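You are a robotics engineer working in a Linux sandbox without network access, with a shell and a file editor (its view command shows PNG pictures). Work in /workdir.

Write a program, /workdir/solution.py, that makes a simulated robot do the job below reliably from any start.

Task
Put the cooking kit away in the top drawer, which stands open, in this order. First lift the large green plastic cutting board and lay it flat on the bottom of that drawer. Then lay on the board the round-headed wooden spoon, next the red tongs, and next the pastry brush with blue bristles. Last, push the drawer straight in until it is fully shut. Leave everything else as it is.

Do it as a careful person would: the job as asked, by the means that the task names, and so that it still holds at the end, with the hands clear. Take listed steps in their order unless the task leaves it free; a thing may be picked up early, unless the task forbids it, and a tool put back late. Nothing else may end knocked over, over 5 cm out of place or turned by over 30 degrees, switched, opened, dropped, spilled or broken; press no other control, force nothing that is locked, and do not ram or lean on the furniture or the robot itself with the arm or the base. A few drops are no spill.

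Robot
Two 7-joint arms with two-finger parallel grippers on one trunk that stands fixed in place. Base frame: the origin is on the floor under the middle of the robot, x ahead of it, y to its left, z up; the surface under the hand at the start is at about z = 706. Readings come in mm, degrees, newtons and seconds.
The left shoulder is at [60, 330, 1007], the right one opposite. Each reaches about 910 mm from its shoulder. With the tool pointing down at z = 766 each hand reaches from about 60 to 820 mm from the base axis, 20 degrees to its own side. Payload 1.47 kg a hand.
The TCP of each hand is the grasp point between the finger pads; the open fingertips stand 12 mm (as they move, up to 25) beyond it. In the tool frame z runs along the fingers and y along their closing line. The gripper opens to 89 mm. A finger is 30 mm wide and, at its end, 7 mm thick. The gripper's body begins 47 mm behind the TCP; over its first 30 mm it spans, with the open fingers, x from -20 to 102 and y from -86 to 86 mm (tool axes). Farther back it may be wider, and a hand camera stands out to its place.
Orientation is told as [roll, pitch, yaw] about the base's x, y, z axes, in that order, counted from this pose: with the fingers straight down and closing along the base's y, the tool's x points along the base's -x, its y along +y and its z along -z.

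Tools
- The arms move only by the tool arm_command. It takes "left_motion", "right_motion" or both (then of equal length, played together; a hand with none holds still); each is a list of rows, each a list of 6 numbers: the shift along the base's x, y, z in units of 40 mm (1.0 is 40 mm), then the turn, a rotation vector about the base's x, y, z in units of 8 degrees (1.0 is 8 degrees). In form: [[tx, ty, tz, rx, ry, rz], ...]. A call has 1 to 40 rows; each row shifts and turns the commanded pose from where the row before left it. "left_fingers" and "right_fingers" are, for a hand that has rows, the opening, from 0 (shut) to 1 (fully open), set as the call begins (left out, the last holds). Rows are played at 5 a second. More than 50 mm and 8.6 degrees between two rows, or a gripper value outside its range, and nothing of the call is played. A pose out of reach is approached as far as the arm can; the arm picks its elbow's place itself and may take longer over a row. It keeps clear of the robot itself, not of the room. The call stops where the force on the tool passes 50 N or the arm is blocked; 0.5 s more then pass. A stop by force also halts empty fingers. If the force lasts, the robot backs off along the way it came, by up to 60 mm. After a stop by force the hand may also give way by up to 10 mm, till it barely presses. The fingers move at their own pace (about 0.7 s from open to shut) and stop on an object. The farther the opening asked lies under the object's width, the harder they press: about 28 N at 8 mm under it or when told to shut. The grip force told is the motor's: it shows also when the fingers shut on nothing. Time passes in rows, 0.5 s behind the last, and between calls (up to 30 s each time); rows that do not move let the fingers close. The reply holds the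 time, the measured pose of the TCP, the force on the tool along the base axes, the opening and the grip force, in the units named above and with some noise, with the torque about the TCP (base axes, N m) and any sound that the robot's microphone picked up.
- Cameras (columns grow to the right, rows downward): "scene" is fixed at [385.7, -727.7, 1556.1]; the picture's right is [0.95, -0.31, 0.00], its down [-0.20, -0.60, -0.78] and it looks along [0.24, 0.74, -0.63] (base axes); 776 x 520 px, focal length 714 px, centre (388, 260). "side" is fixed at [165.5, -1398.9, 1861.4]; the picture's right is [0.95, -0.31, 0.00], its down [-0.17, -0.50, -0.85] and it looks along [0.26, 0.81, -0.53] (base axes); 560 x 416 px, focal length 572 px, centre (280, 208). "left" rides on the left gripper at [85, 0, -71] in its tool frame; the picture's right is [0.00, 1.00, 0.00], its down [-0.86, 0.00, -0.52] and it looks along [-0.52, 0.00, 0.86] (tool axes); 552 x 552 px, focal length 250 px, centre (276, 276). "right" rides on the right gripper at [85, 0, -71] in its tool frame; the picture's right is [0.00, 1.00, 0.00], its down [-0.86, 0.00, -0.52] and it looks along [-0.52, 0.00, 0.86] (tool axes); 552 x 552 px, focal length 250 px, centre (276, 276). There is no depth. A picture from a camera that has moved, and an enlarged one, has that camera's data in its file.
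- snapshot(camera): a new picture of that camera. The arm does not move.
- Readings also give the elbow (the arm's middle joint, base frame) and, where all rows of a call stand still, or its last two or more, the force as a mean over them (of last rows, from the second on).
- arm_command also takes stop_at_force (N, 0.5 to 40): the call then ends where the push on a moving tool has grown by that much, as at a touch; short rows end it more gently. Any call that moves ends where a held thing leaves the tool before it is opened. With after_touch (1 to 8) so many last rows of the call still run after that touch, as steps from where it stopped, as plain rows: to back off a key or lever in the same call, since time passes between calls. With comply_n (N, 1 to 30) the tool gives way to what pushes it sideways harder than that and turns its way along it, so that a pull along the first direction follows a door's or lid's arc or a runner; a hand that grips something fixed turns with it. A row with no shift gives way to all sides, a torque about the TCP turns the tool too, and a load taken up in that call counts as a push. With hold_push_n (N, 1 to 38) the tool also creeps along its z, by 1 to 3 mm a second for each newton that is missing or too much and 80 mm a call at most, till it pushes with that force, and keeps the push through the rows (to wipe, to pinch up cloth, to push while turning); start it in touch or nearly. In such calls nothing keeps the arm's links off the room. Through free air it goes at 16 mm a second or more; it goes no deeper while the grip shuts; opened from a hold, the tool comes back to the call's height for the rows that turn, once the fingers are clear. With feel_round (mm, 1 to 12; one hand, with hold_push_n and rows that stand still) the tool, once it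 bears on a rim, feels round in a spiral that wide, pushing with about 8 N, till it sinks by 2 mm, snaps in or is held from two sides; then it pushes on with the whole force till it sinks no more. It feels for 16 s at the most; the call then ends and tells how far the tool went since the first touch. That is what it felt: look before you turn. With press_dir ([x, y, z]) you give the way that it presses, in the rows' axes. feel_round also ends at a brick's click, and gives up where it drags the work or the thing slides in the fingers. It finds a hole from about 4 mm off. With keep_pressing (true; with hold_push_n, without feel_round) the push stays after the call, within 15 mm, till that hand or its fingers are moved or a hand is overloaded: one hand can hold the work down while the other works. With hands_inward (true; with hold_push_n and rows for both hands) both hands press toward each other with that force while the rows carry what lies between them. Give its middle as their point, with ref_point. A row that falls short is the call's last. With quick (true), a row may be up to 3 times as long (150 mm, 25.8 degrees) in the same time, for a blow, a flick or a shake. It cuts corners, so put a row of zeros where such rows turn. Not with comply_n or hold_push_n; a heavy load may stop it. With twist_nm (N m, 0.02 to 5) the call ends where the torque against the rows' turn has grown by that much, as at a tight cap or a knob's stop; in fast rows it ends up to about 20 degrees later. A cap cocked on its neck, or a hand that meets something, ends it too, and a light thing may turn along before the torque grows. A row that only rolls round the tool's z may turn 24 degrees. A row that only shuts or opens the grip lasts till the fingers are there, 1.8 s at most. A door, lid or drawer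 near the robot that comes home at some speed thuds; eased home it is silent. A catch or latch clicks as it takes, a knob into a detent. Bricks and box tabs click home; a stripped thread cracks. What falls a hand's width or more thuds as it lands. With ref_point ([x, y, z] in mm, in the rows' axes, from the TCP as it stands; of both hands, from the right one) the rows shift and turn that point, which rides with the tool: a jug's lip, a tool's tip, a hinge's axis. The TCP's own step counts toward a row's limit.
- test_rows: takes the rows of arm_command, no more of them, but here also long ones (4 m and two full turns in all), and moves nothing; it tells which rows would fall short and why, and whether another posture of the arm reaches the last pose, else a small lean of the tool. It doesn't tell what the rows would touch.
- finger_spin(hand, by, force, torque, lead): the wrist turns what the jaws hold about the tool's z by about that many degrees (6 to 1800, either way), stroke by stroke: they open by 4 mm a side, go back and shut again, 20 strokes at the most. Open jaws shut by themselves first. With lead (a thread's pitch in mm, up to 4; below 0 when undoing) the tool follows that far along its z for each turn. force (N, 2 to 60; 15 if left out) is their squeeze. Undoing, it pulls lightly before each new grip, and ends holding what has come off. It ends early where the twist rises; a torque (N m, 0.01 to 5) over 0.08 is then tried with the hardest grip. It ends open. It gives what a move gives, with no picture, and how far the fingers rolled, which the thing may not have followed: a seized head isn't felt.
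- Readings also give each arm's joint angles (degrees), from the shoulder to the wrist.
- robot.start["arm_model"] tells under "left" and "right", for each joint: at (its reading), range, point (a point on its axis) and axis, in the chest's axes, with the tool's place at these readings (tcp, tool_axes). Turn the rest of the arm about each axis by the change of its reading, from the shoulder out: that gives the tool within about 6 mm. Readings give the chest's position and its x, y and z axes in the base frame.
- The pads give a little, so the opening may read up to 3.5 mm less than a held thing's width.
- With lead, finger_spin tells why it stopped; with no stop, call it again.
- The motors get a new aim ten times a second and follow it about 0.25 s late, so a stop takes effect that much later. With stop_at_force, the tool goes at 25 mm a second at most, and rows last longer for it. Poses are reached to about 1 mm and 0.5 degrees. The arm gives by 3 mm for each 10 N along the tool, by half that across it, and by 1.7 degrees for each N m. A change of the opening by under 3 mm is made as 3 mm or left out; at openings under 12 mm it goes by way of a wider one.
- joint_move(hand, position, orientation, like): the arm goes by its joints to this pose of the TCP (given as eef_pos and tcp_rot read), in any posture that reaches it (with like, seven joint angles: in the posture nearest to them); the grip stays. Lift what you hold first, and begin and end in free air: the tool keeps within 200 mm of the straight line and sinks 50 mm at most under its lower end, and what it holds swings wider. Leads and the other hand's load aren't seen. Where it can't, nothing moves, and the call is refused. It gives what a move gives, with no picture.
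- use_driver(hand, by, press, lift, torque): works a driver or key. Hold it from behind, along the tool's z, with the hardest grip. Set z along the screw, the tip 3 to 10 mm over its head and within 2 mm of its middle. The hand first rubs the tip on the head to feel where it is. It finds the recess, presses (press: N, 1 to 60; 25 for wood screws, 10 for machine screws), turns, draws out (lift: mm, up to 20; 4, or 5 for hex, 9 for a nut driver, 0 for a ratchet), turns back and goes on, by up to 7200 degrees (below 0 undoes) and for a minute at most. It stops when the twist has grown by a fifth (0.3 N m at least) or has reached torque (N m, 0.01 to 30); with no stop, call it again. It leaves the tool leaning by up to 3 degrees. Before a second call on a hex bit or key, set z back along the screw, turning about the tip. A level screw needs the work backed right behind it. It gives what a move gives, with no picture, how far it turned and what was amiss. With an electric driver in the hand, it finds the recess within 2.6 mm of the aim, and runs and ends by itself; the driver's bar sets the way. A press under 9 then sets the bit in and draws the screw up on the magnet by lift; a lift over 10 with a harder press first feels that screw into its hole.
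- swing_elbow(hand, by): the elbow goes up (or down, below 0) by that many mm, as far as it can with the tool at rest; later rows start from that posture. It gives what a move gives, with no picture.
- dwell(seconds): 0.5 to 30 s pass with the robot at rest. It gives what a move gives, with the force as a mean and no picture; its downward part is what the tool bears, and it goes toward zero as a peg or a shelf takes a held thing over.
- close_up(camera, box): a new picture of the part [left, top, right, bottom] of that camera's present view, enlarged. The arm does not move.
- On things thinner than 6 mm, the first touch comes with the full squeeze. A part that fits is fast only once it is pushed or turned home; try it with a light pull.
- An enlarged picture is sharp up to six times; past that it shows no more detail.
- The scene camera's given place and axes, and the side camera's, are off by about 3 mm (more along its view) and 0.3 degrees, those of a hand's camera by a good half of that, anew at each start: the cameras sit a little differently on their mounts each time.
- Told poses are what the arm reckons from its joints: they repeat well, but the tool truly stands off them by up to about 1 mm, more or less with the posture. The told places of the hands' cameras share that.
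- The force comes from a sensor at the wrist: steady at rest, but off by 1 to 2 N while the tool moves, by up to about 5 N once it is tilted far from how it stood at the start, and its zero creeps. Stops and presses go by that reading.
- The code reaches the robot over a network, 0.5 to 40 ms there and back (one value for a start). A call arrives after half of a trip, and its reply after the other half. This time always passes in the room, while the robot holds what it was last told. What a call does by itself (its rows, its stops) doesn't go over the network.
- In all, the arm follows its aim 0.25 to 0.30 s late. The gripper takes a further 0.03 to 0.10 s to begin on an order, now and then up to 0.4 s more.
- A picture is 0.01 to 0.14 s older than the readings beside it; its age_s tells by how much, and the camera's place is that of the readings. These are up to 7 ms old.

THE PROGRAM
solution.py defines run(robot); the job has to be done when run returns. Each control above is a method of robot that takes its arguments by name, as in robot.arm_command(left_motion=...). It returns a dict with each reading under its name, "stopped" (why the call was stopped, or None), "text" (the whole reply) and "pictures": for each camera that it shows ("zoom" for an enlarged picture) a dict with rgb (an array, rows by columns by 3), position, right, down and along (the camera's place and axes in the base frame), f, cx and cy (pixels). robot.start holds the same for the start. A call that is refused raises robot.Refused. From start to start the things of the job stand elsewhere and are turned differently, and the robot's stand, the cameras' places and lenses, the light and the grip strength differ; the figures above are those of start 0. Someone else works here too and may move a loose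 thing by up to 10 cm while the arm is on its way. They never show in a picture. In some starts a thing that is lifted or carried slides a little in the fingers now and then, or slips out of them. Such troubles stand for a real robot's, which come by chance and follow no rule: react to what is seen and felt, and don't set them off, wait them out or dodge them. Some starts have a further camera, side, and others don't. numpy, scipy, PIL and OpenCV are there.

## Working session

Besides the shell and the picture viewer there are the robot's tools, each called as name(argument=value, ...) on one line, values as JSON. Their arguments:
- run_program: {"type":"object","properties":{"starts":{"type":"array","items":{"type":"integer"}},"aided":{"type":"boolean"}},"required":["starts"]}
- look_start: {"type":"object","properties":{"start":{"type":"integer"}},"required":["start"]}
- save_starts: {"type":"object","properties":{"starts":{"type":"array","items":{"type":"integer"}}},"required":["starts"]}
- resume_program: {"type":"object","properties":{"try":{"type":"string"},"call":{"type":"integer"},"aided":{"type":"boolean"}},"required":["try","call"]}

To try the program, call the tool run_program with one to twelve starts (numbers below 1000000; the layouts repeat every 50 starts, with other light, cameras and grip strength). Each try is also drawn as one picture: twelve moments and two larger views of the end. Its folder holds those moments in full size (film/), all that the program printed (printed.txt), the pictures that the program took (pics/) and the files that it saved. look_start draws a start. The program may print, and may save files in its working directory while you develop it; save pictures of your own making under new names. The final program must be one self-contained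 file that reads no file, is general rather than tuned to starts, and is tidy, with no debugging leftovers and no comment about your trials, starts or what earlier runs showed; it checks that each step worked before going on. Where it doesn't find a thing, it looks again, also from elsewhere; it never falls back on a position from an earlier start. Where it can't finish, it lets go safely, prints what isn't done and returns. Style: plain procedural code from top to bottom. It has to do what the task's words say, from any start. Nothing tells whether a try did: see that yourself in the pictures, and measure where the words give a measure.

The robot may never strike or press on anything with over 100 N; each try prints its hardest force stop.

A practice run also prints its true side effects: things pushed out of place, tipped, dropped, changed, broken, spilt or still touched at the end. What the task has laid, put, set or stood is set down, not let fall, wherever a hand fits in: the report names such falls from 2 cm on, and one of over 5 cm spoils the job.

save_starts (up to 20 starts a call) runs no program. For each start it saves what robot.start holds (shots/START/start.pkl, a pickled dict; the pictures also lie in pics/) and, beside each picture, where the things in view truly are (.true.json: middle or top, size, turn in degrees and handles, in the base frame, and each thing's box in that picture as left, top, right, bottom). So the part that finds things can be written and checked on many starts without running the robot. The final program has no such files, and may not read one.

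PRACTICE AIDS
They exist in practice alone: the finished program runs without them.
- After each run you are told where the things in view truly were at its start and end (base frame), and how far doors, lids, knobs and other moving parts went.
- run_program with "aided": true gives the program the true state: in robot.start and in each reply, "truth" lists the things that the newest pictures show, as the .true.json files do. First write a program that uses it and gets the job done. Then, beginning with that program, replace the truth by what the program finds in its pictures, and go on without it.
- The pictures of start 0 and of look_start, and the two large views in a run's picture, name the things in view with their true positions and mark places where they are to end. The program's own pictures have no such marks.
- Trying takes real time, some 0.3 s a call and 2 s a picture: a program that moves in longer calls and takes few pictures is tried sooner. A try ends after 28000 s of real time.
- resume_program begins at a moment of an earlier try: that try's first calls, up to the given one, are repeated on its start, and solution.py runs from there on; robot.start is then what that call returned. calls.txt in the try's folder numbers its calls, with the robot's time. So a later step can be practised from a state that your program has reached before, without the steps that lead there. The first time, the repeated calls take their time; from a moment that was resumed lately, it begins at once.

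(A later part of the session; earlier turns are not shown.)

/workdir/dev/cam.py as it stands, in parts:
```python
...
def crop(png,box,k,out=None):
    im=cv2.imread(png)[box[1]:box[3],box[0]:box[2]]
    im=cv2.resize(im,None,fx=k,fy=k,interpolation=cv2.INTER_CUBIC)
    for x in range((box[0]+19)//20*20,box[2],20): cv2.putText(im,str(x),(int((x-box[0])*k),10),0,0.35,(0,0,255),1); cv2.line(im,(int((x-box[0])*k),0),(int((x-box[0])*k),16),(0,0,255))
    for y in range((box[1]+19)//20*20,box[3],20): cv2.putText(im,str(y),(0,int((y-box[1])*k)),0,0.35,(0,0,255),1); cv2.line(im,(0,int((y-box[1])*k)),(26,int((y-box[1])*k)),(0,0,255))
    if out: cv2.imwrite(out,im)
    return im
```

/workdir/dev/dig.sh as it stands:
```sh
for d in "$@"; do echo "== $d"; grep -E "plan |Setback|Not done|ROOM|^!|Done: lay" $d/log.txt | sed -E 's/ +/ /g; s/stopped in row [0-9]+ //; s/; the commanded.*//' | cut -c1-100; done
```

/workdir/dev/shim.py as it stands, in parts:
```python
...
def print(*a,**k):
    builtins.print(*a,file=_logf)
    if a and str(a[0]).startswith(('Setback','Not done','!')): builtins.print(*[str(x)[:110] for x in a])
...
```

```bash
cd /workdir; sh dev/dig.sh runs/052_start117 runs/052_start115 runs/052_start128 | cut -c1-110; grep -E "^  \[(29|3[0-3])\]" runs/052_start104/log.txt | cut -c1-90; grep -B7 -A7 "Setback.*posture" runs/052_start117/log.txt | grep -v "see [bt]" | cut -c1-140
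```

```text
== runs/052_start117
ROOM err [-2.1 0.3] 0.01 -439.0
Done: lay the board in the drawer.
 plan carry spoon 2.3 ('right', 'spoon', 55, 60, '[-74.7 0.9 716.5 -90.5]', 57)
 plan carry spoon 1.6 ('right', 'spoon', 70, 40, '[-80.4 4.1 716.5 -90.2]', 86)
Setback: the right arm has come into a posture from which it can't go on.
 plan carry spoon 3.1 ('right', 'spoon', 25, 60, '[-78.5 2.8 716.5 -90.4]', 55)
 plan carry spoon 1.3 ('right', 'spoon', 85, 40, '[-80.3 4.5 716.5 -90.1]', 95)
 plan carry spoon 0.7 ('right', 'spoon', 85, 40, '[-80.3 4.4 716.5 -90.1]', 60)
Setback: (right hand): the held thing left the tool
 plan carry spoon 2.6 ('right', 'spoon', 10, 50, '[-78.8 3. 716.5 -90.4]', 53)
 plan carry spoon 2.4 ('right', 'spoon', 10, 50, '[-80.2 3.9 716.5 -90.1]', 56)
Setback: the right arm has come into a posture from which it can't go on.
 plan carry spoon 3.1 ('right', 'spoon', 40, 40, '[-78.7 2.9 716.5 -90.4]', 56)
 plan carry spoon 0.9 ('right', 'spoon', 40, 40, '[-79.9 3.8 716.5 -90. ]', 56)
Done: lay the spoon on the board.
 plan carry tongs 2.0 ('right', 'tongs', -40, 15, '[-156.6 7.4 716.5 -90.1]', 17)
 plan carry tongs 0.9 ('right', 'tongs', -40, 15, '[-158. 4.1 716.5 -90.2]', 17)
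Done: lay the tongs on the board.
 plan carry brush 2.0 ('right', 'brush', 10, 15, '[-230.7 5.2 716.5 -90.1]', 12)
 plan carry brush 0.9 ('right', 'brush', 10, 15, '[-230.4 4.5 716.5 -90.2]', 13)
Done: lay the brush on the board.
== runs/052_start115
ROOM err [-5.9 -1. ] 0.28 -434.0
Done: lay the board in the drawer.
 plan carry spoon 2.6 ('right', 'spoon', 40, 30, '[-76.3 2.9 716.5 90.4]', 22)
 plan carry spoon 1.0 ('right', 'spoon', 40, 30, '[-79.4 3.1 716.5 90.5]', 23)
Setback: (right hand): the held thing left the tool
 plan carry spoon 4.5 ('right', 'spoon', 40, 15, '[-75.5 5.5 716.5 90.3]', 17)
 plan carry spoon 1.3 ('right', 'spoon', 40, 15, '[-74.2 5.1 716.5 91.1]', 17)
Done: lay the spoon on the board.
 plan carry tongs 5.1 ('right', 'tongs', 65, 30, '[-151.7 6. 716.5 90.4]', 56)
 plan carry tongs 2.3 ('right', 'tongs', 80, 30, '[-158.2 -1.3 716.5 90.8]', 61)
Setback: (right hand): the held thing left the tool
 plan carry tongs 3.6 ('right', 'tongs', -25, 15, '[-153.4 -3. 716.5 90.3]', 11)
 plan carry tongs 0.9 ('right', 'tongs', -25, 15, '[-152.2 1. 716.5 90.3]', 13)
Done: lay the tongs on the board.
 plan carry brush 2.0 ('right', 'brush', -80, 15, '[-224.1 1. 716.5 -89.7]', 30)
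 plan carry brush 0.8 ('right', 'brush', -80, 15, '[-222.4 2.2 716.5 -88.8]', 33)
Done: lay the brush on the board.
== runs/052_start128
ROOM err [0.2 0.4] 0.03 -440.0
Done: lay the board in the drawer.
 plan carry spoon 5.3 ('right', 'spoon', -125, 40, '[-80.4 -1.4 716.5 89.8]', 95)
 plan drag spoon 2.9 ('right', 'spoon', -138, 55, '[-99.6 -57.5]', -50)
 plan drag spoon 1.6 ('right', 'spoon', -138, 55, '[-99.6 -57.5]', -48)
 plan carry spoon 2.2 ('right', 'spoon', -50, 30, '[-81.6 -1.6 716.5 -90.1]', 48)
 plan carry spoon 1.8 ('right', 'spoon', -50, 30, '[-81.6 -1.7 716.5 -90.1]', 49)
Done: lay the spoon on the board.
 plan carry tongs 6.5 ('right', 'tongs', -100, 34, '[-158.2 -33.2 716.5 -90.1]', 105)
 plan drag tongs 0.0 None
 plan carry tongs 1.1 ('right', 'tongs', -100, 34, '[-159.5 -26.1 716.5 -90.2]', 105)
Done: lay the tongs on the board.
 plan carry brush 6.0 ('right', 'brush', 10, 15, '[-228.3 21.8 716.5 90. ]', 13)
 plan carry brush 1.0 ('right', 'brush', 10, 15, '[-231.1 22.1 716.5 90. ]', 13)
Done: lay the brush on the board.
  [29] 59s arm l [-254.7  -64.9  758.2] t50 y1 F [ 0.2  0.2 -4.4] w 58.0 0.9 q [-102  -42 
  [30] 63s arm l [-259.7  -65.7  752.1] t31 y1 F [-1.3 -1.1  7.3] w 60.8 17.9 q [-105  -21
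  [31] 65s arm l [-263.   -64.9  744.7] t26 y2 F [0.1 0.1 0.8] w 88.8 0.0 q [-107  -19  14
  [32] 69s arm l [-275.2  -64.6 1059.6] t22 y2 F [-0.2  0.1  0.6] w 88.8 0.1 q [-15 -47  3
  [33] 72s joi l [-201.9  -55.4 1061. ] t30 y-18 F [ 0.4 -0.2  0.7] w 88.8 0.0 q [ 18 -31 
  [46] 98s arm r [180.1 -81.6 884. ] t40 y6 F [-0.8 -0.8 -1. ] w 57.6 0.0 q [ 45  77 -60  45  59  40   1]   
  [47] 100s arm r [179.8 -81.8 876.7] t40 y5 F [-0.3 -0.8  0. ] w 57.6 0.1 q [ 45  77 -60  46  59  39   1]  stopped in row 8 (right hand): t
  [48] 101s arm r [180.  -83.4 880. ] t40 y5 F [-0.6 -0.8 -1. ] w 57.6 0.0 q [ 46  77 -60  46  59  38   1]   
      see spoon [ 257.9  -74.8  850.  -175.     0. ] 0.94 err [ 0.2 -0.6] -0.0 true [258.1 -75.3 858. ] tilt 0 z [850.0, 866.0] @51
  [52] 104s arm r [181.  -82.7 882.5] t40 y5 F [-0.7 -0.8  2.3] w 10.2 27.1 q [ 45  77 -60  45  58  39   1]   
  [53] 105s arm r [179.3 -82.7 892.1] t40 y5 F [-0.3 -0.5 -1.2] w 10.2 27.1 q [ 45  76 -60  46  58  40   1]   
  [54] 109s arm r [-245.   -83.2  896.7] t40 y5 F [-0.4 -0.6 -1.3] w 10.2 26.6 q [144  50 -89 146  64  16   2]   
Setback: the right arm has come into a posture from which it can't go on.
  [55] 111s arm r [-244.8  -83.   896.7] t40 y5 F [-0.5 -0.5 -1.3] w 10.2 26.8 q [144  50 -88 146  64  16   2]   
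  [56] 119s arm r [179.3 -83.1 882.6] t40 y5 F [-0.1 -0.3  1.1] w 10.2 26.8 q [ 45  75 -57  47  55  38   2]   
  [57] 121s arm r [179.4 -83.8 881.1] t40 y5 F [-0.4 -0.8 -1. ] w 57.0 0.0 q [ 45  76 -57  47  55  38   1]   
  [58] 122s arm r [179.4 -83.8 941.9] t40 y5 F [-0.3 -1.1 -0.8] w 57.0 0.0 q [ 44  71 -58  44  52  44   3]   
  [59] 124s arm r [  60.5 -136.7 1059.3] t40 y6 F [-0.9 -0.6 -1.1] w 57.0 0.1 q [ 76  45 -75  88  52  41 -12]   
  [60] 127s joi r [-338.5 -441.3 1237.7] t35 y10 F [-0.6 -0.6 -0.9] w 57.0 0.0 q [ -9 -56  -8 126   8  78 -25] like [-10 -56  -8 126   8  78
  [61] 128s arm r [-338.1 -441.4 1237.5] t35 y10 F [-0.5 -0.5 -0.8] w 89.0 0.0 q [ -9 -56  -8 126   8  78 -25]   
--
  [97] 198s arm r [204.3 -75.1 883.7] t50 y17 F [-0.9 -0.4 -1.2] w 27.5 0.1 q [ 37  73 -35  46  50  19 -17]   
  [98] 199s arm r [205.1 -74.4 878.4] t50 y17 F [-0.7 -0.5 -0.3] w 27.5 0.1 q [ 37  74 -35  45  50  19 -17]  stopped in row 6 (right hand): 
  [99] 200s arm r [204.5 -74.9 878.4] t50 y17 F [-0.6 -0.4 -0.8] w 27.5 0.1 q [ 36  74 -35  45  49  20 -16]   
      see spoon [ 224.6  -68.3  850.  -163.3    0. ] 0.85 err [ 1.2 -1.4] 0.7 true [226.1 -69.3 858. ] tilt 13 z [845.0, 871.0] @102
  [103] 205s arm r [204.6 -74.8 878.7] t50 y17 F [-0.5 -0.5 -1. ] w 11.2 26.8 q [ 36  74 -35  45  49  20 -16]   
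  [104] 206s arm r [205.3 -74.2 894.2] t50 y17 F [-0.9 -0.2 -1.5] w 11.2 27.1 q [ 37  72 -35  45  49  21 -16]   
  [105] 209s arm r [-186.6  -75.2  894.3] t50 y17 F [-0.7 -0.4 -1.6] w 11.2 26.6 q [ 42  14  15 141  62 -36 -32]   
Setback: the right arm has come into a posture from which it can't go on.
  [106] 211s arm r [-186.6  -75.1  894.6] t50 y17 F [-0.8 -0.5 -1.7] w 11.2 26.8 q [ 42  14  15 141  62 -36 -32]   
  [107] 218s arm r [205.7 -74.2 879.4] t50 y16 F [-0.8 -0.3 -1.3] w 11.2 26.8 q [ 37  75 -37  44  51  21 -16]   
  [108] 220s arm r [205.9 -74.4 879. ] t50 y16 F [-1.1 -0.3 -1. ] w 28.2 0.1 q [ 37  75 -37  44  51  21 -16]   
  [109] 222s arm r [205.3 -74.8 938.9] t50 y16 F [-1.  -0.4 -1.4] w 28.2 0.0 q [ 38  69 -39  45  48  26 -14]   
  [110] 223s arm r [  85.  -122.6 1058.9] t50 y16 F [-0.9 -0.5 -1. ] w 28.2 0.0 q [ 61  33 -48  92  47  19 -26]   
  [111] 226s joi r [-338.  -441.5 1237.6] t35 y10 F [-1.  -0.5  0. ] w 28.2 0.2 q [ -9 -56  -8 126   8  78 -25] like [-10 -56  -8 126   8  7
  [112] 228s arm r [-337.8 -441.5 1237.4] t35 y10 F [-0.7 -0.5 -0.9] w 89.0 0.1 q [ -9 -56  -8 126   8  78 -25]   
```

```bash
cd /workdir; python3 - <<'E'
import glob,re,collections
c=collections.Counter();n=0
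for f in sorted(glob.glob('runs/0*/log.txt')):
    t=open(f).read()
    if 'Done: find the drawer' not in t or 'ROOM err' not in t: continue
    if not re.search(r'joi l \[ ?3[23]\d',t[:200]): continue
    n+=1; step=0
    for l in t.split('\n'):
        if l.startswith('Done'): step+=1
        if re.match(r'\s+\[',l) and 'held thing left' in l:
            c[step]+=1
            if step==1: print(f[5:18],l[:80])
print(n,c)
E
ls runs | cut -c1-3 | sort | uniq -c | awk '{printf "%s:%s ",$2,$1}'
```

```text
022_start2/lo   [25] 45s arm l [-252.3   -1.1  967.3] t58 y-0 F [-0.9 -1.3 -0.2] w 0.0 23.4 q 
024_start36/l   [25] 48s arm l [-236.6   -0.5  893.7] t50 y1 F [ 0.2 -0.2  0. ] w 0.0 21.9 q [
025_start18/l   [31] 62s arm l [-256.8    2.3  822.4] t24 y-1 F [-0.2 -0.3  0.2] w 57.6 0.1 q 
025_start22/l   [32] 64s arm r [-249.8   -0.8  789.8] t28 y2 F [-1.2 -0.3 -4.8] w 58.3 1.3 q [
039_start1/lo   [35] 65s joi r [-111.6 -345.7 1175.7] t59 y-44 F [-2.9 -5.3  7.4] w 29.6 0.2 q
039_start3/lo   [34] 63s joi l [-193.4  483.7 1213. ] t52 y53 F [-3.9  5.7  7.2] w 30.0 0.0 q 
039_start9/lo   [34] 64s joi l [ -81.2  428.2 1201.5] t70 y47 F [-0.2  4.7  7. ] w 29.6 0.1 q 
044_start11/l   [25] 47s arm r [-242.8   -0.   963.6] t56 y1 F [0.1 0.1 0.1] w 0.0 22.6 q [ 44
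051_start104/   [31] 62s arm l [-279.6  -64.4  843.1] t17 y3 F [ 0.2 -0.2  0.6] w 58.0 0.1 q [
105 Counter({2: 26, 1: 9, 4: 4, 3: 1})
003:1 004:1 005:1 006:1 007:1 008:1 009:1 010:1 011:1 012:1 013:8 014:1 015:1 016:1 017:1 018:4 019:1 020:2 021:4 022:8 023:10 024:8 025:5 026:4 027:1 028:1 029:1 030:1 031:1 032:1 033:1 034:1 035:1 036:1 037:1 038:1 039:6 040:4 041:6 042:1 043:1 044:12 045:1 046:1 047:1 048:1 049:8 050:6 051:12 052:12 
```

```bash
cd /workdir; ./mk final; python3 -m pyflakes solution.py 2>&1 | head; python3 -m pycodestyle --max-line-length=120 solution.py 2>&1 | head; python3 - <<'E'
import ast,re
s=open('/workdir/solution.py').read(); t=ast.parse(s)
names=[n.name for n in t.body if isinstance(n,(ast.FunctionDef,ast.ClassDef))]
for n in t.body:
    if isinstance(n,ast.Assign):
        names+=[x.id for x in ast.walk(n.targets[0]) if isinstance(x,ast.Name)]
print('unused',[n for n in names if len(re.findall(r'\b'+n+r'\b',s))<2])
print('dups',[n for n in set(names) if names.count(n)>1])
print('triple blank',len(re.findall(r'\n\n\n\n',s)), 'trailing',len(re.findall(r' \n',s)), 'maxlen',max(map(len,s.split('\n'))))
for f in [n for n in ast.walk(t) if isinstance(n,ast.FunctionDef)]:
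    loads={x.id for x in ast.walk(f) if isinstance(x,ast.Name) and isinstance(x.ctx,ast.Load)}
    stores={x.id for x in ast.walk(f) if isinstance(x,ast.Name) and isinstance(x.ctx,ast.Store)}|{a.arg for a in f.args.args}
    if stores-loads-{'_'}: print(f.name,stores-loads-{'_'})
print(re.findall(r'.*(?:open\(|truth|print\().*',s))
E
grep -n -i "start \|trial\|debug\|TODO\|run[s ]" solution.py | grep '#\|"""' | cut -c1-150
```

```text
1522 solution.py
python3.13: No module named pyflakes
python3.13: No module named pycodestyle
unused []
dups []
triple blank 0 trailing 0 maxlen 120
['                print(f"Done: {STEPS[left[0]]}.")', '            print(f"Setback: {setback}.")', '        print("Not done: " + "; ".join(STEPS[step] for step in left) + ".")', '        print(f"The hands may not be clear: {setback}.")']
```

run_program(starts=[40,41,42,43,44,45,46,47,48,49])

```text
start 40: the program ran to its end; ended at 263 s after 128 calls; force stops 0; side effects: none; picture: runs/053_start40/film.png
truly, at the start (base frame, mm): plastic board middle [870.0, 60.0, 917.0], turned -90.0 degrees; top linen unit drawer inside top [513.0, -49.0, 706.0], turned -90.0 degrees; wooden spoon middle [860.0, -170.0, 858.0], turned 0.0 degrees; tongs middle [825.0, -226.0, 865.0], turned 0.0 degrees; pastry brush middle [774.0, -307.0, 857.0], turned 2.0 degrees; top linen unit drawer middle [445.0, -49.0, 725.0], slid to 450.0 (shut 0.0, open 495.0)
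truly, at the end (base frame, mm): plastic board middle [993.0, -51.0, 711.0], turned -91.0 degrees; wooden spoon middle [1048.0, -47.0, 724.0], turned -90.0 degrees; tongs middle [984.0, -59.0, 731.0], turned -91.0 degrees; pastry brush middle [899.0, -45.0, 722.0], turned -90.0 degrees; top linen unit drawer middle [895.0, -49.0, 725.0], slid to -0.0 (shut 0.0, open 495.0)
truly, parts that move: top linen unit drawer slides from 0 (shut) to 495 (open) mm: 450 at the start, -0 to 450 on the way, -0 at the end; soap dispenser pump slides from 0 (shut) to 13 (open) mm: -0 at the start, -0 to -0 on the way, -0 at the end; second linen unit drawer slides from 0 (shut) to 495 (open) mm: 0 at the start, 0 to 0 on the way, 0 at the end
Done: find the drawer.
Done: lay the board in the drawer.
Done: lay the spoon on the board.
Done: lay the tongs on the board.
Done: lay the brush on the board.
Done: see that all lies in its place.
Done: shut the drawer.

start 41: the program ran to its end; ended at 291 s after 141 calls; force stops 0; side effects: none; picture: runs/053_start41/film.png
truly, at the start (base frame, mm): plastic board middle [941.0, -290.0, 917.0], turned -135.0 degrees; top linen unit drawer inside top [611.0, -114.0, 706.0], turned -135.0 degrees; wooden spoon middle [885.0, -487.0, 858.0], turned -54.0 degrees; tongs middle [707.0, -460.0, 865.0], turned -45.0 degrees; pastry brush middle [630.0, -488.0, 857.0], turned -45.0 degrees; top linen unit drawer middle [563.0, -67.0, 725.0], slid to 450.0 (shut 0.0, open 495.0); glass tumbler middle [515.0, -611.0, 901.0], turned -135.0 degrees; glass tumbler middle [459.0, -676.0, 901.0], turned -135.0 degrees; tall white cup middle [687.0, -637.0, 909.0], turned -135.0 degrees; wire draining rack middle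 [568.0, -738.0, 853.0], turned -135.0 degrees; cream enamel tray middle [601.0, -767.0, 877.0], turned -134.0 degrees; white enamel dish middle [585.0, -787.0, 883.0], turned -136.0 degrees
truly, at the end (base frame, mm): plastic board middle [950.0, -453.0, 711.0], turned -135.0 degrees; wooden spoon middle [983.0, -490.0, 724.0], turned 44.0 degrees; tongs middle [929.0, -454.0, 731.0], turned -136.0 degrees; pastry brush middle [882.0, -378.0, 722.0], turned -135.0 degrees; top linen unit drawer middle [881.0, -385.0, 725.0], slid to -0.0 (shut 0.0, open 495.0); glass tumbler middle [515.0, -611.0, 901.0], turned -135.0 degrees
truly, parts that move: top linen unit drawer slides from 0 (shut) to 495 (open) mm: 450 at the start, -0 to 450 on the way, -0 at the end; soap dispenser pump slides from 0 (shut) to 13 (open) mm: -0 at the start, -0 to -0 on the way, -0 at the end; second linen unit drawer slides from 0 (shut) to 495 (open) mm: 0 at the start, 0 to 0 on the way, 0 at the end; third linen unit drawer slides from 0 (shut) to 495 (open) mm: 0 at the start, 0 to 0 on the way, 0 at the end
Done: find the drawer.
Done: lay the board in the drawer.
Done: lay the spoon on the board.
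Setback: the tongs turned out to lie elsewhere.
Done: lay the tongs on the board.
Done: lay the brush on the board.
Done: see that all lies in its place.
Done: shut the drawer.

start 42: the program ran to its end; ended at 370 s after 199 calls; force stops 0; side effects: none; picture: runs/053_start42/film.png
truly, at the start (base frame, mm): plastic board middle [941.0, -290.0, 917.0], turned -135.0 degrees; top linen unit drawer inside top [611.0, -114.0, 706.0], turned -135.0 degrees; wooden spoon middle [887.0, -516.0, 858.0], turned 141.0 degrees; tongs middle [707.0, -460.0, 865.0], turned -45.0 degrees; pastry brush middle [577.0, -496.0, 856.0], turned -73.0 degrees; top linen unit drawer middle [563.0, -67.0, 725.0], slid to 450.0 (shut 0.0, open 495.0); glass tumbler middle [515.0, -611.0, 901.0], turned -135.0 degrees; glass tumbler middle [459.0, -676.0, 901.0], turned -135.0 degrees
truly, at the end (base frame, mm): plastic board middle [948.0, -449.0, 711.0], turned -135.0 degrees; wooden spoon middle [984.0, -491.0, 724.0], turned -135.0 degrees; tongs middle [926.0, -459.0, 731.0], turned -135.0 degrees; pastry brush middle [878.0, -385.0, 722.0], turned 45.0 degrees; top linen unit drawer middle [881.0, -385.0, 725.0], slid to -0.0 (shut 0.0, open 495.0); glass tumbler middle [515.0, -611.0, 901.0], turned -135.0 degrees
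truly, parts that move: top linen unit drawer slides from 0 (shut) to 495 (open) mm: 450 at the start, -0 to 450 on the way, -0 at the end; soap dispenser pump slides from 0 (shut) to 13 (open) mm: -0 at the start, -0 to -0 on the way, -0 at the end; second linen unit drawer slides from 0 (shut) to 495 (open) mm: 0 at the start, 0 to 0 on the way, 0 at the end; third linen unit drawer slides from 0 (shut) to 495 (open) mm: 0 at the start, 0 to 0 on the way, 0 at the end
Done: find the drawer.
Done: lay the board in the drawer.
Setback: stopped in row 1 (right hand): the held thing left the tool; the commanded pose is now the measured one.
Setback: stopped in row 4 (right hand): the held thing left the tool; the commanded pose is now the measured one.
Setback: stopped in row 18 (right hand): the held thing left the tool; the commanded pose is now the measured one.
Done: lay the spoon on the board.
Done: lay the tongs on the board.
Done: lay the brush on the board.
Done: see that all lies in its place.
Done: shut the drawer.

start 43: the program ran to its end; ended at 459 s after 225 calls; force stops 0; side effects: none; picture: runs/053_start43/film.png
truly, at the start (base frame, mm): plastic board middle [941.0, -290.0, 917.0], turned -135.0 degrees; top linen unit drawer inside top [611.0, -114.0, 706.0], turned -135.0 degrees; wooden spoon middle [926.0, -540.0, 858.0], turned -124.0 degrees; tongs middle [707.0, -460.0, 865.0], turned -45.0 degrees; pastry brush middle [630.0, -488.0, 857.0], turned -45.0 degrees; top linen unit drawer middle [563.0, -67.0, 725.0], slid to 450.0 (shut 0.0, open 495.0); glass tumbler middle [515.0, -611.0, 901.0], turned -135.0 degrees; glass tumbler middle [459.0, -676.0, 901.0], turned -135.0 degrees; tall white cup middle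 [687.0, -637.0, 909.0], turned -135.0 degrees
truly, at the end (base frame, mm): plastic board middle [939.0, -450.0, 711.0], turned -135.0 degrees; wooden spoon middle [973.0, -482.0, 724.0], turned -135.0 degrees; tongs middle [913.0, -412.0, 731.0], turned 45.0 degrees; pastry brush middle [863.0, -379.0, 722.0], turned 46.0 degrees; top linen unit drawer middle [881.0, -385.0, 725.0], slid to -0.0 (shut 0.0, open 495.0); glass tumbler middle [515.0, -611.0, 901.0], turned -135.0 degrees
truly, parts that move: top linen unit drawer slides from 0 (shut) to 495 (open) mm: 450 at the start, -0 to 450 on the way, -0 at the end; soap dispenser pump slides from 0 (shut) to 13 (open) mm: -0 at the start, -0 to -0 on the way, -0 at the end; second linen unit drawer slides from 0 (shut) to 495 (open) mm: 0 at the start, 0 to 0 on the way, 0 at the end; blue spray trigger turns from 0 (shut) to 20 (open) degrees: -0 at the start, -0 to -0 on the way, -0 at the end; green spray trigger turns from 0 (shut) to 20 (open) degrees: -0 at the start, -0 to -0 on the way, -0 at the end; third linen unit drawer slides from 0 (shut) to 495 (open) mm: 0 at the start, 0 to 0 on the way, 0 at the end
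Done: find the drawer.
Done: lay the board in the drawer.
Setback: the fingers met something above the spoon.
Done: lay the spoon on the board.
Done: lay the tongs on the board.
Done: lay the brush on the board.
Done: see that all lies in its place.
Done: shut the drawer.

start 44: the program ran to its end; ended at 310 s after 154 calls; force stops 0; side effects: none; picture: runs/053_start44/film.png
truly, at the start (base frame, mm): plastic board middle [870.0, 10.0, 917.0], turned -90.0 degrees; top linen unit drawer inside top [513.0, -99.0, 706.0], turned -90.0 degrees; wooden spoon middle [1066.0, -186.0, 858.0], turned 8.0 degrees; tongs middle [825.0, -276.0, 865.0], turned 0.0 degrees; pastry brush middle [743.0, -424.0, 856.0], turned 4.0 degrees; top linen unit drawer middle [445.0, -99.0, 725.0], slid to 450.0 (shut 0.0, open 495.0)
truly, at the end (base frame, mm): plastic board middle [981.0, -102.0, 711.0], turned -90.0 degrees; wooden spoon middle [1031.0, -102.0, 724.0], turned -90.0 degrees; tongs middle [968.0, -115.0, 731.0], turned -91.0 degrees; pastry brush middle [885.0, -97.0, 722.0], turned -91.0 degrees; top linen unit drawer middle [895.0, -99.0, 725.0], slid to -0.0 (shut 0.0, open 495.0)
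truly, parts that move: top linen unit drawer slides from 0 (shut) to 495 (open) mm: 450 at the start, -0 to 450 on the way, -0 at the end; soap dispenser pump slides from 0 (shut) to 13 (open) mm: -0 at the start, -0 to -0 on the way, -0 at the end; second linen unit drawer slides from 0 (shut) to 495 (open) mm: 0 at the start, 0 to 0 on the way, 0 at the end; third linen unit drawer slides from 0 (shut) to 495 (open) mm: 0 at the start, 0 to 0 on the way, 0 at the end
Done: find the drawer.
Done: lay the board in the drawer.
Done: lay the spoon on the board.
Done: lay the tongs on the board.
Done: lay the brush on the board.
Done: see that all lies in its place.
Done: shut the drawer.

start 45: the program ran to its end; ended at 375 s after 189 calls; force stops 0; side effects: none; picture: runs/053_start45/film.png
truly, at the start (base frame, mm): plastic board middle [870.0, 10.0, 917.0], turned -90.0 degrees; top linen unit drawer inside top [513.0, -99.0, 706.0], turned -90.0 degrees; wooden spoon middle [860.0, -174.0, 858.0], turned 165.0 degrees; tongs middle [825.0, -276.0, 865.0], turned 0.0 degrees; pastry brush middle [790.0, -350.0, 857.0], turned 0.0 degrees; top linen unit drawer middle [445.0, -99.0, 725.0], slid to 450.0 (shut 0.0, open 495.0)
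truly, at the end (base frame, mm): plastic board middle [993.0, -101.0, 711.0], turned -91.0 degrees; wooden spoon middle [1042.0, -96.0, 724.0], turned -91.0 degrees; tongs middle [990.0, -113.0, 731.0], turned -89.0 degrees; pastry brush middle [903.0, -93.0, 722.0], turned -90.0 degrees; top linen unit drawer middle [895.0, -99.0, 725.0], slid to -0.0 (shut 0.0, open 495.0)
truly, parts that move: top linen unit drawer slides from 0 (shut) to 495 (open) mm: 450 at the start, -0 to 450 on the way, -0 at the end; second linen unit drawer slides from 0 (shut) to 495 (open) mm: 0 at the start, 0 to 0 on the way, 0 at the end; third linen unit drawer slides from 0 (shut) to 495 (open) mm: 0 at the start, 0 to 0 on the way, 0 at the end
Done: find the drawer.
Done: lay the board in the drawer.
Setback: the fingers met something above the spoon.
Setback: stopped in row 18 (right hand): the held thing left the tool; the commanded pose is now the measured one.
Setback: stopped in row 27 (right hand): the held thing left the tool; the commanded pose is now the measured one.
Done: lay the spoon on the board.
Done: lay the tongs on the board.
Done: lay the brush on the board.
Done: see that all lies in its place.
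Done: shut the drawer.

start 46: the program ran to its end; ended at 261 s after 128 calls; force stops 0; side effects: none; picture: runs/053_start46/film.png
truly, at the start (base frame, mm): plastic board middle [870.0, 60.0, 917.0], turned -90.0 degrees; top linen unit drawer inside top [513.0, -49.0, 706.0], turned -90.0 degrees; wooden spoon middle [841.0, -111.0, 858.0], turned 175.0 degrees; tongs middle [825.0, -226.0, 865.0], turned 0.0 degrees; pastry brush middle [770.0, -316.0, 857.0], turned 166.0 degrees; top linen unit drawer middle [445.0, -49.0, 725.0], slid to 450.0 (shut 0.0, open 495.0)
truly, at the end (base frame, mm): plastic board middle [987.0, -48.0, 711.0], turned -90.0 degrees; wooden spoon middle [1043.0, -53.0, 724.0], turned 90.0 degrees; tongs middle [979.0, -57.0, 731.0], turned -90.0 degrees; pastry brush middle [892.0, -51.0, 722.0], turned 88.0 degrees; top linen unit drawer middle [895.0, -49.0, 725.0], slid to -0.0 (shut 0.0, open 495.0)
truly, parts that move: top linen unit drawer slides from 0 (shut) to 495 (open) mm: 450 at the start, -0 to 450 on the way, -0 at the end; soap dispenser pump slides from 0 (shut) to 13 (open) mm: -0 at the start, -0 to -0 on the way, -0 at the end; second linen unit drawer slides from 0 (shut) to 495 (open) mm: 0 at the start, 0 to 0 on the way, 0 at the end
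Done: find the drawer.
Done: lay the board in the drawer.
Done: lay the spoon on the board.
Done: lay the tongs on the board.
Done: lay the brush on the board.
Done: see that all lies in its place.
Done: shut the drawer.

start 47: the program ran to its end; ended at 281 s after 139 calls; force stops 0; side effects: none; picture: runs/053_start47/film.png
truly, at the start (base frame, mm): plastic board middle [870.0, 10.0, 917.0], turned -90.0 degrees; top linen unit drawer inside top [513.0, -99.0, 706.0], turned -90.0 degrees; wooden spoon middle [853.0, -176.0, 858.0], turned -172.0 degrees; tongs middle [825.0, -276.0, 865.0], turned 0.0 degrees; pastry brush middle [790.0, -350.0, 857.0], turned 0.0 degrees; top linen unit drawer middle [445.0, -99.0, 725.0], slid to 450.0 (shut 0.0, open 495.0)
truly, at the end (base frame, mm): plastic board middle [981.0, -93.0, 711.0], turned -90.0 degrees; wooden spoon middle [1034.0, -87.0, 724.0], turned -90.0 degrees; tongs middle [968.0, -102.0, 731.0], turned -90.0 degrees; pastry brush middle [883.0, -90.0, 722.0], turned -89.0 degrees; top linen unit drawer middle [895.0, -99.0, 725.0], slid to -0.0 (shut 0.0, open 495.0)
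truly, parts that move: top linen unit drawer slides from 0 (shut) to 495 (open) mm: 450 at the start, -0 to 450 on the way, -0 at the end; soap dispenser pump slides from 0 (shut) to 13 (open) mm: -0 at the start, -0 to -0 on the way, -0 at the end; second linen unit drawer slides from 0 (shut) to 495 (open) mm: 0 at the start, 0 to 0 on the way, 0 at the end; third linen unit drawer slides from 0 (shut) to 495 (open) mm: 0 at the start, 0 to 0 on the way, 0 at the end
Done: find the drawer.
Done: lay the board in the drawer.
Setback: the fingers met something above the spoon.
Done: lay the spoon on the board.
Done: lay the tongs on the board.
Done: lay the brush on the board.
Done: see that all lies in its place.
Done: shut the drawer.

start 48: the program ran to its end; ended at 318 s after 154 calls; force stops 0; side effects: none; picture: runs/053_start48/film.png
truly, at the start (base frame, mm): plastic board middle [870.0, 110.0, 917.0], turned -90.0 degrees; top linen unit drawer inside top [513.0, 1.0, 706.0], turned -90.0 degrees; wooden spoon middle [860.0, -120.0, 858.0], turned 0.0 degrees; tongs middle [825.0, -175.0, 865.0], turned 0.0 degrees; pastry brush middle [762.0, -273.0, 857.0], turned 24.0 degrees; top linen unit drawer middle [445.0, 1.0, 725.0], slid to 450.0 (shut 0.0, open 495.0)
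truly, at the end (base frame, mm): plastic board middle [986.0, 5.0, 711.0], turned -90.0 degrees; wooden spoon middle [1032.0, 13.0, 724.0], turned -90.0 degrees; tongs middle [973.0, -5.0, 731.0], turned -90.0 degrees; pastry brush middle [882.0, 16.0, 722.0], turned -89.0 degrees; top linen unit drawer middle [895.0, 1.0, 725.0], slid to -0.0 (shut 0.0, open 495.0)
truly, parts that move: top linen unit drawer slides from 0 (shut) to 495 (open) mm: 450 at the start, -0 to 450 on the way, -0 at the end; second linen unit drawer slides from 0 (shut) to 495 (open) mm: 0 at the start, 0 to 0 on the way, 0 at the end
Done: find the drawer.
Setback: the fingers didn't close on the board alone.
Done: lay the board in the drawer.
Done: lay the spoon on the board.
Done: lay the tongs on the board.
Done: lay the brush on the board.
Done: see that all lies in its place.
Done: shut the drawer.

start 49: the program ran to its end; ended at 263 s after 127 calls; force stops 0; side effects: none; picture: runs/053_start49/film.png
truly, at the start (base frame, mm): plastic board middle [870.0, 110.0, 917.0], turned -90.0 degrees; top linen unit drawer inside top [513.0, 1.0, 706.0], turned -90.0 degrees; wooden spoon middle [809.0, -116.0, 858.0], turned 180.0 degrees; tongs middle [825.0, -176.0, 865.0], turned 0.0 degrees; pastry brush middle [790.0, -250.0, 857.0], turned 0.0 degrees; top linen unit drawer middle [445.0, 1.0, 725.0], slid to 450.0 (shut 0.0, open 495.0)
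truly, at the end (base frame, mm): plastic board middle [983.0, 2.0, 711.0], turned -90.0 degrees; wooden spoon middle [1035.0, 3.0, 724.0], turned -91.0 degrees; tongs middle [970.0, -12.0, 731.0], turned -92.0 degrees; pastry brush middle [885.0, 2.0, 722.0], turned -90.0 degrees; top linen unit drawer middle [895.0, 1.0, 725.0], slid to 0.0 (shut 0.0, open 495.0)
truly, parts that move: top linen unit drawer slides from 0 (shut) to 495 (open) mm: 450 at the start, -0 to 450 on the way, 0 at the end; soap dispenser pump slides from 0 (shut) to 13 (open) mm: -0 at the start, -0 to -0 on the way, -0 at the end; second linen unit drawer slides from 0 (shut) to 495 (open) mm: 0 at the start, 0 to 0 on the way, 0 at the end
Done: find the drawer.
Done: lay the board in the drawer.
Done: lay the spoon on the board.
Done: lay the tongs on the board.
Done: lay the brush on the board.
Done: see that all lies in its place.
Done: shut the drawer.
```

```bash
cd /workdir; cmp solution.py runs/053_start40/solution.py && echo same; python3 - <<'E'
import numpy as np
E={40:((993,-51,-91),(1048,-47,-90),(984,-59,-91),(899,-45,-90)),41:((950,-453,-135),(983,-490,44),(929,-454,-136),(882,-378,-135)),
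42:((948,-449,-135),(984,-491,-135),(926,-459,-135),(878,-385,45)),43:((939,-450,-135),(973,-482,-135),(913,-412,45),(863,-379,46)),
44:((981,-102,-90),(1031,-102,-90),(968,-115,-91),(885,-97,-91)),45:((993,-101,-91),(1042,-96,-91),(990,-113,-89),(903,-93,-90)),
46:((987,-48,-90),(1043,-53,90),(979,-57,-90),(892,-51,88)),47:((981,-93,-90),(1034,-87,-90),(968,-102,-90),(883,-90,-89)),
48:((986,5,-90),(1032,13,-90),(973,-5,-90),(882,16,-89)),49:((983,2,-90),(1035,3,-91),(970,-12,-92),(885,2,-90))}
half={1:(150,24),2:(140,36),3:(104,18)}
for s,e in E.items():
    b=complex(*e[0][:2]); rb=np.exp(1j*np.radians(e[0][2])); out=[]
    for k in (1,2,3):
        r=np.exp(1j*np.radians(e[k][2])); c=complex(*e[k][:2])-(r*(10+14j) if k==2 else 0)
        p=np.array([(c+r*complex(x*half[k][0],y*half[k][1])-b)/rb for x in(-1,1) for y in(-1,1)])
        out.append(round(min(190-abs(p.real).max(),130-abs(p.imag).max())))
    print(s,'margin to board edge (spoon, tongs, brush):',out)
E
python3 - <<'E'
from PIL import Image
ims=[Image.open(f'/workdir/runs/053_start{s}/film.png').crop((0,0,1280,600)) for s in (42,43,45)]
o=Image.new('RGB',(1280,1800))
for i,m in enumerate(ims): o.paste(m,(0,600*i))
o.save('/workdir/v/final_a.png')
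import glob
o=Image.new('RGB',(1500,1000))
for i,s in enumerate(range(40,50)):
    fs=sorted(glob.glob(f'/workdir/runs/053_start{s}/pics/*_left.png')+glob.glob(f'/workdir/runs/053_start{s}/pics/*_right.png'))
    o.paste(Image.open(fs[-1]).resize((333,333)),(375*(i%4),333*(i//4)))
o.save('/workdir/v/final_b.png')
E
```

```text
same
40 margin to board edge (spoon, tongs, brush): [35, 48, 16]
41 margin to board edge (spoon, tongs, brush): [37, 44, 11]
42 margin to board edge (spoon, tongs, brush): [36, 37, 17]
43 margin to board edge (spoon, tongs, brush): [39, 48, 6]
44 margin to board edge (spoon, tongs, brush): [40, 47, 14]
45 margin to board edge (spoon, tongs, brush): [34, 46, 20]
46 margin to board edge (spoon, tongs, brush): [35, 49, 13]
47 margin to board edge (spoon, tongs, brush): [34, 49, 12]
48 margin to board edge (spoon, tongs, brush): [32, 50, 6]
49 margin to board edge (spoon, tongs, brush): [39, 45, 14]
```

View /workdir/v/final_a.png

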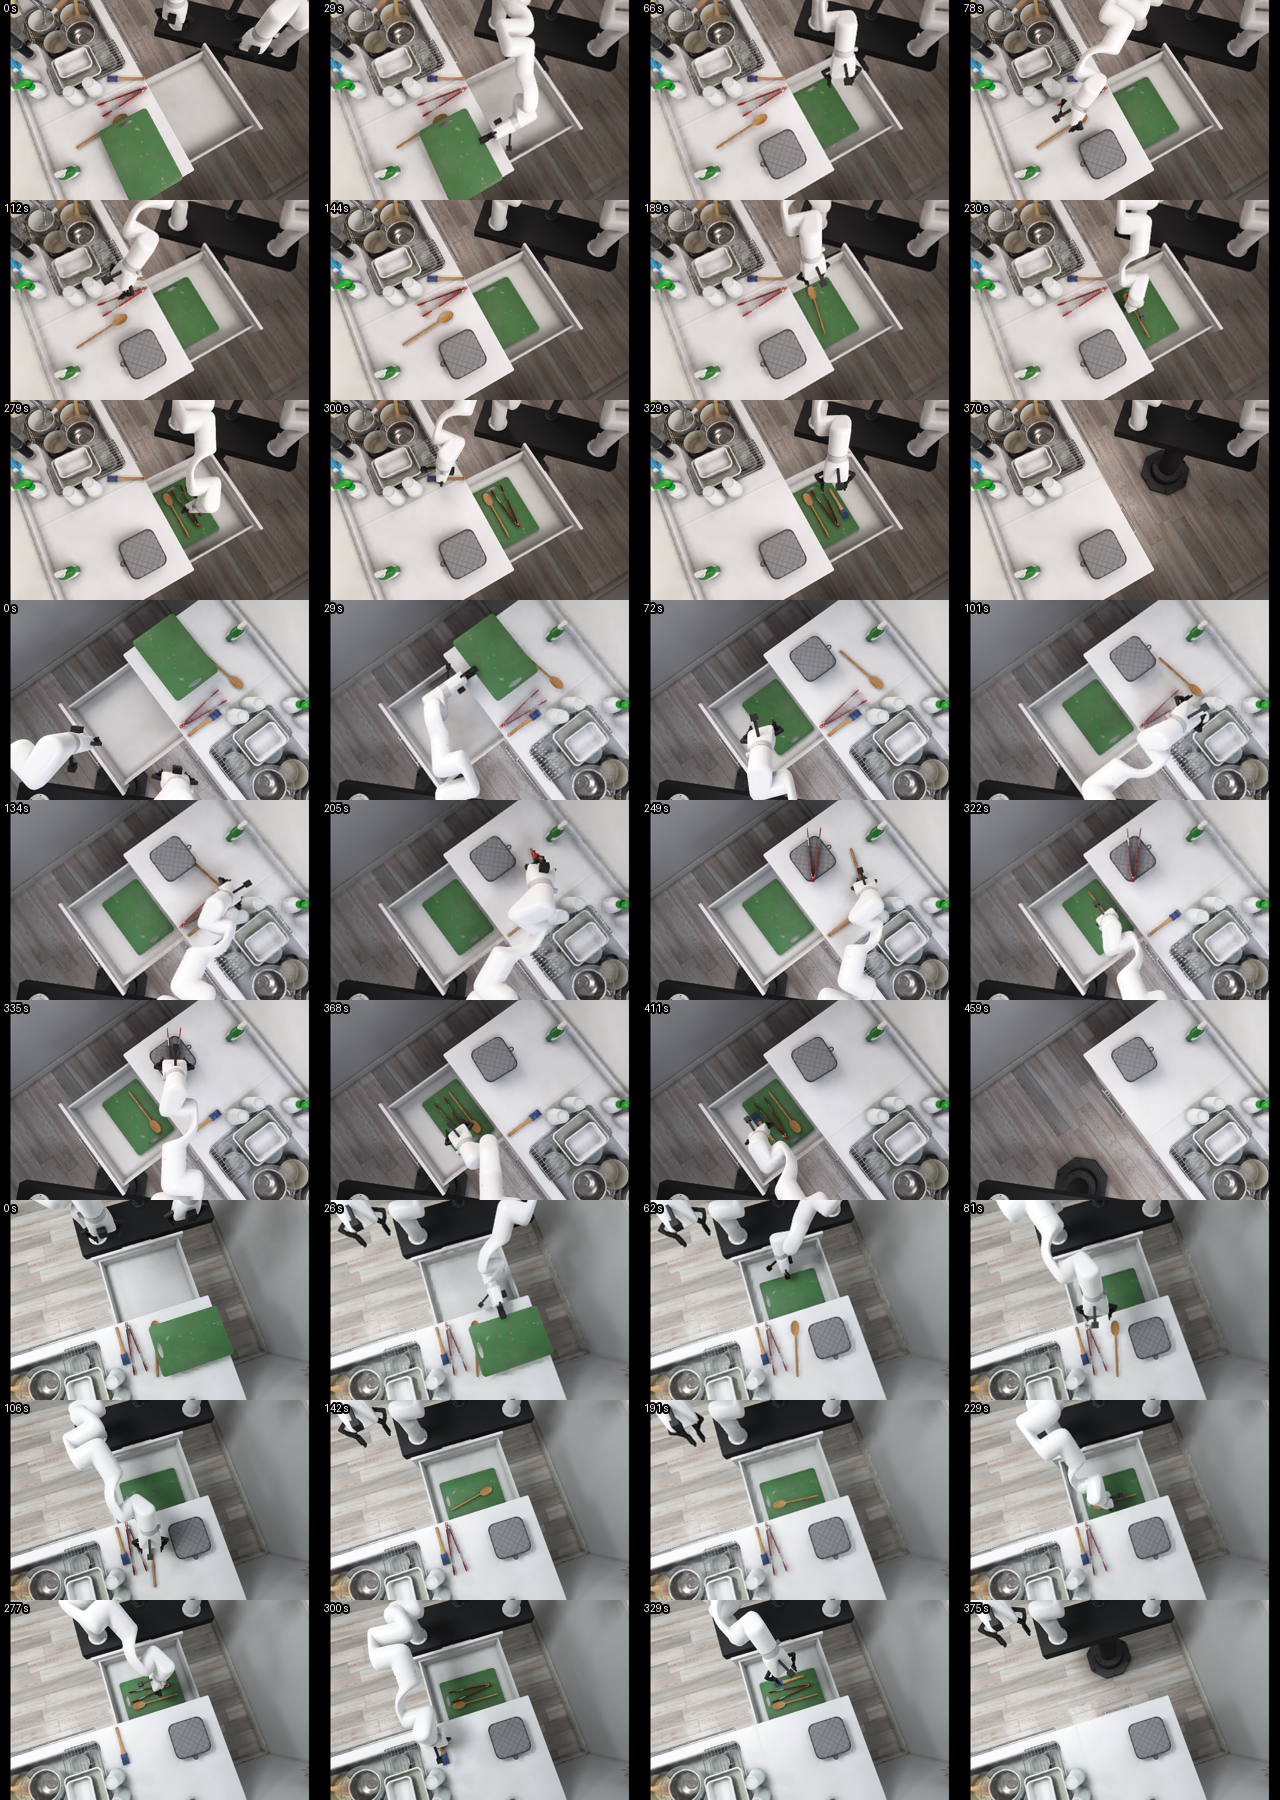

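View /workdir/v/final_b.png

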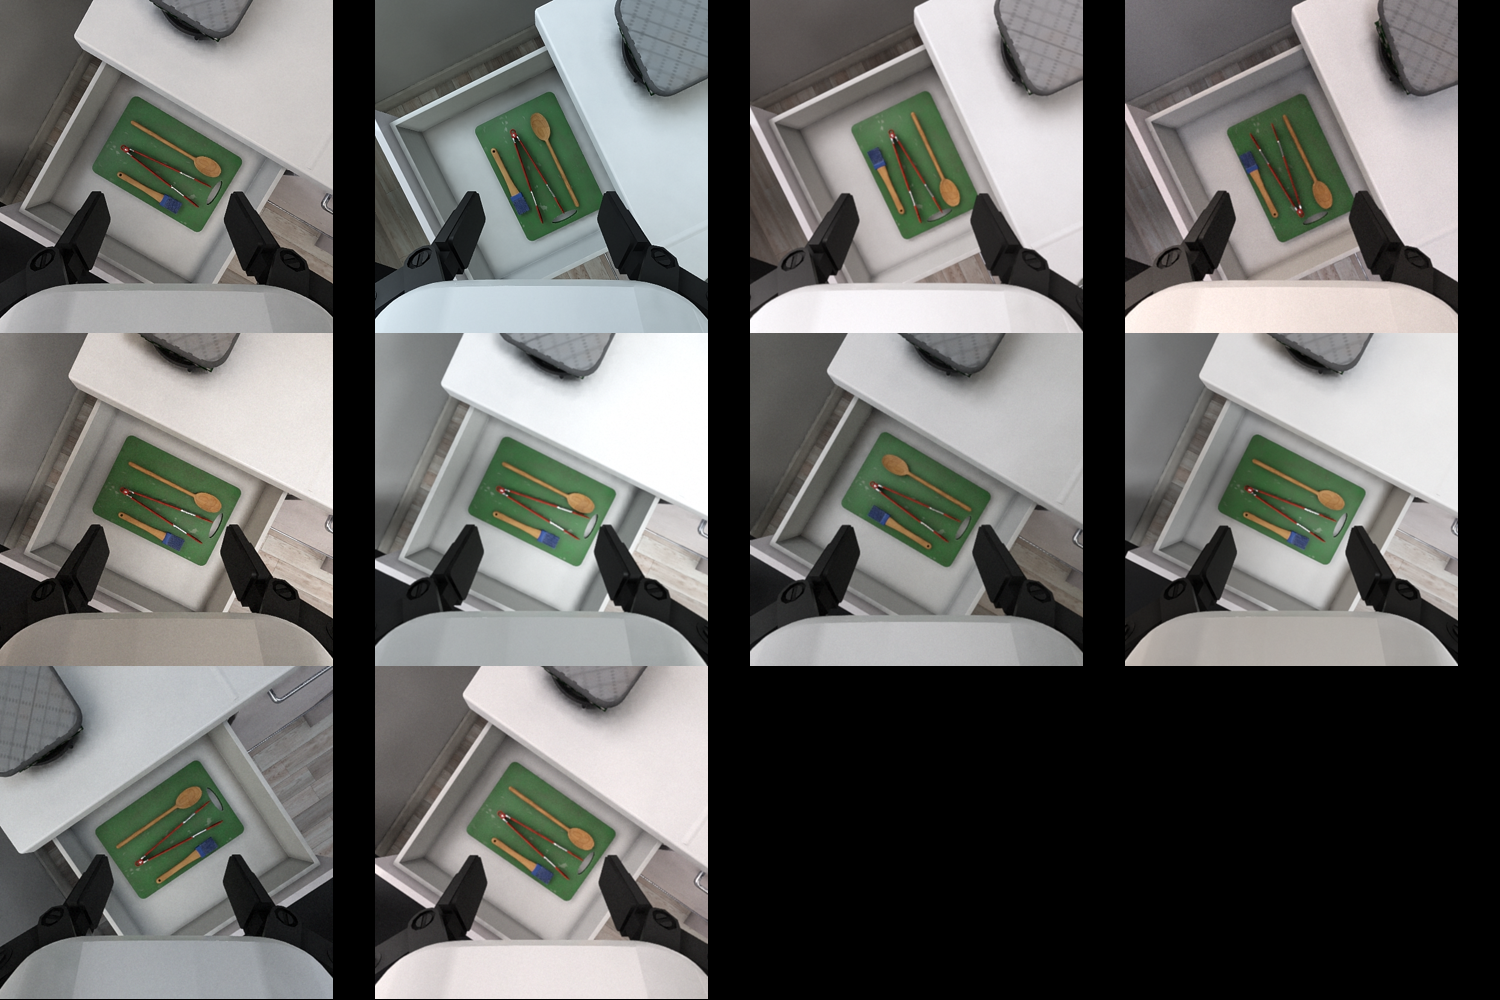

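```bash
cd /workdir && wc -l solution.py && python3 -c "import ast;ast.parse(open('solution.py').read());print('parses')" && ls runs | tail -3 && ls runs/053 && for f in $(find runs/053 -name 'solution.py' | head -3); do cmp $f solution.py && echo "same as $f"; done; grep -nE "open\(|truth|pickle|imwrite|\.save\(" solution.py
```

```text
1522 solution.py
parses
053_start47
053_start48
053_start49ls: cannot access 'runs/053': No such file or directory
```

```bash
cd /workdir && ls runs/053_start49 && ls -l --time-style=full-iso solution.py && ls -ld --time-style=full-iso runs/053_start4* && for f in $(find runs/053_start4* -name '*.py'); do cmp $f solution.py && echo "same as $f"; done; grep -iE "slip|fell|lost|drop|miss|touch|elsewhere" runs/053_start4*/printed.txt
```

```text
calls.txt
film
film.png
pics
printed.txt
solution.py
-rw-r--r-- 1 agent agent 77413 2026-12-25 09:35:23.028344847 +0000 solution.py
drwxr-xr-x 4 agent agent 4096 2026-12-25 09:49:32.837819441 +0000 runs/053_start40
drwxr-xr-x 4 agent agent 4096 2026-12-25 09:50:59.749823106 +0000 runs/053_start41
drwxr-xr-x 4 agent agent 4096 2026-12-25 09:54:19.249831521 +0000 runs/053_start42
drwxr-xr-x 4 agent agent 4096 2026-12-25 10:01:01.821848501 +0000 runs/053_start43
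drwxr-xr-x 4 agent agent 4096 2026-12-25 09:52:07.241825953 +0000 runs/053_start44
drwxr-xr-x 4 agent agent 4096 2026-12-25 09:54:04.545830901 +0000 runs/053_start45
drwxr-xr-x 4 agent agent 4096 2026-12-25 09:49:47.945820078 +0000 runs/053_start46
drwxr-xr-x 4 agent agent 4096 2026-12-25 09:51:09.457823516 +0000 runs/053_start47
drwxr-xr-x 4 agent agent 4096 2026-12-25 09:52:06.277825912 +0000 runs/053_start48
drwxr-xr-x 4 agent agent 4096 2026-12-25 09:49:38.045819660 +0000 runs/053_start49
same as runs/053_start40/solution.py
same as runs/053_start41/solution.py
same as runs/053_start42/solution.py
same as runs/053_start43/solution.py
same as runs/053_start44/solution.py
same as runs/053_start45/solution.py
same as runs/053_start46/solution.py
same as runs/053_start47/solution.py
same as runs/053_start48/solution.py
same as runs/053_start49/solution.py
runs/053_start41/printed.txt:Setback: the tongs turned out to lie elsewhere.
```

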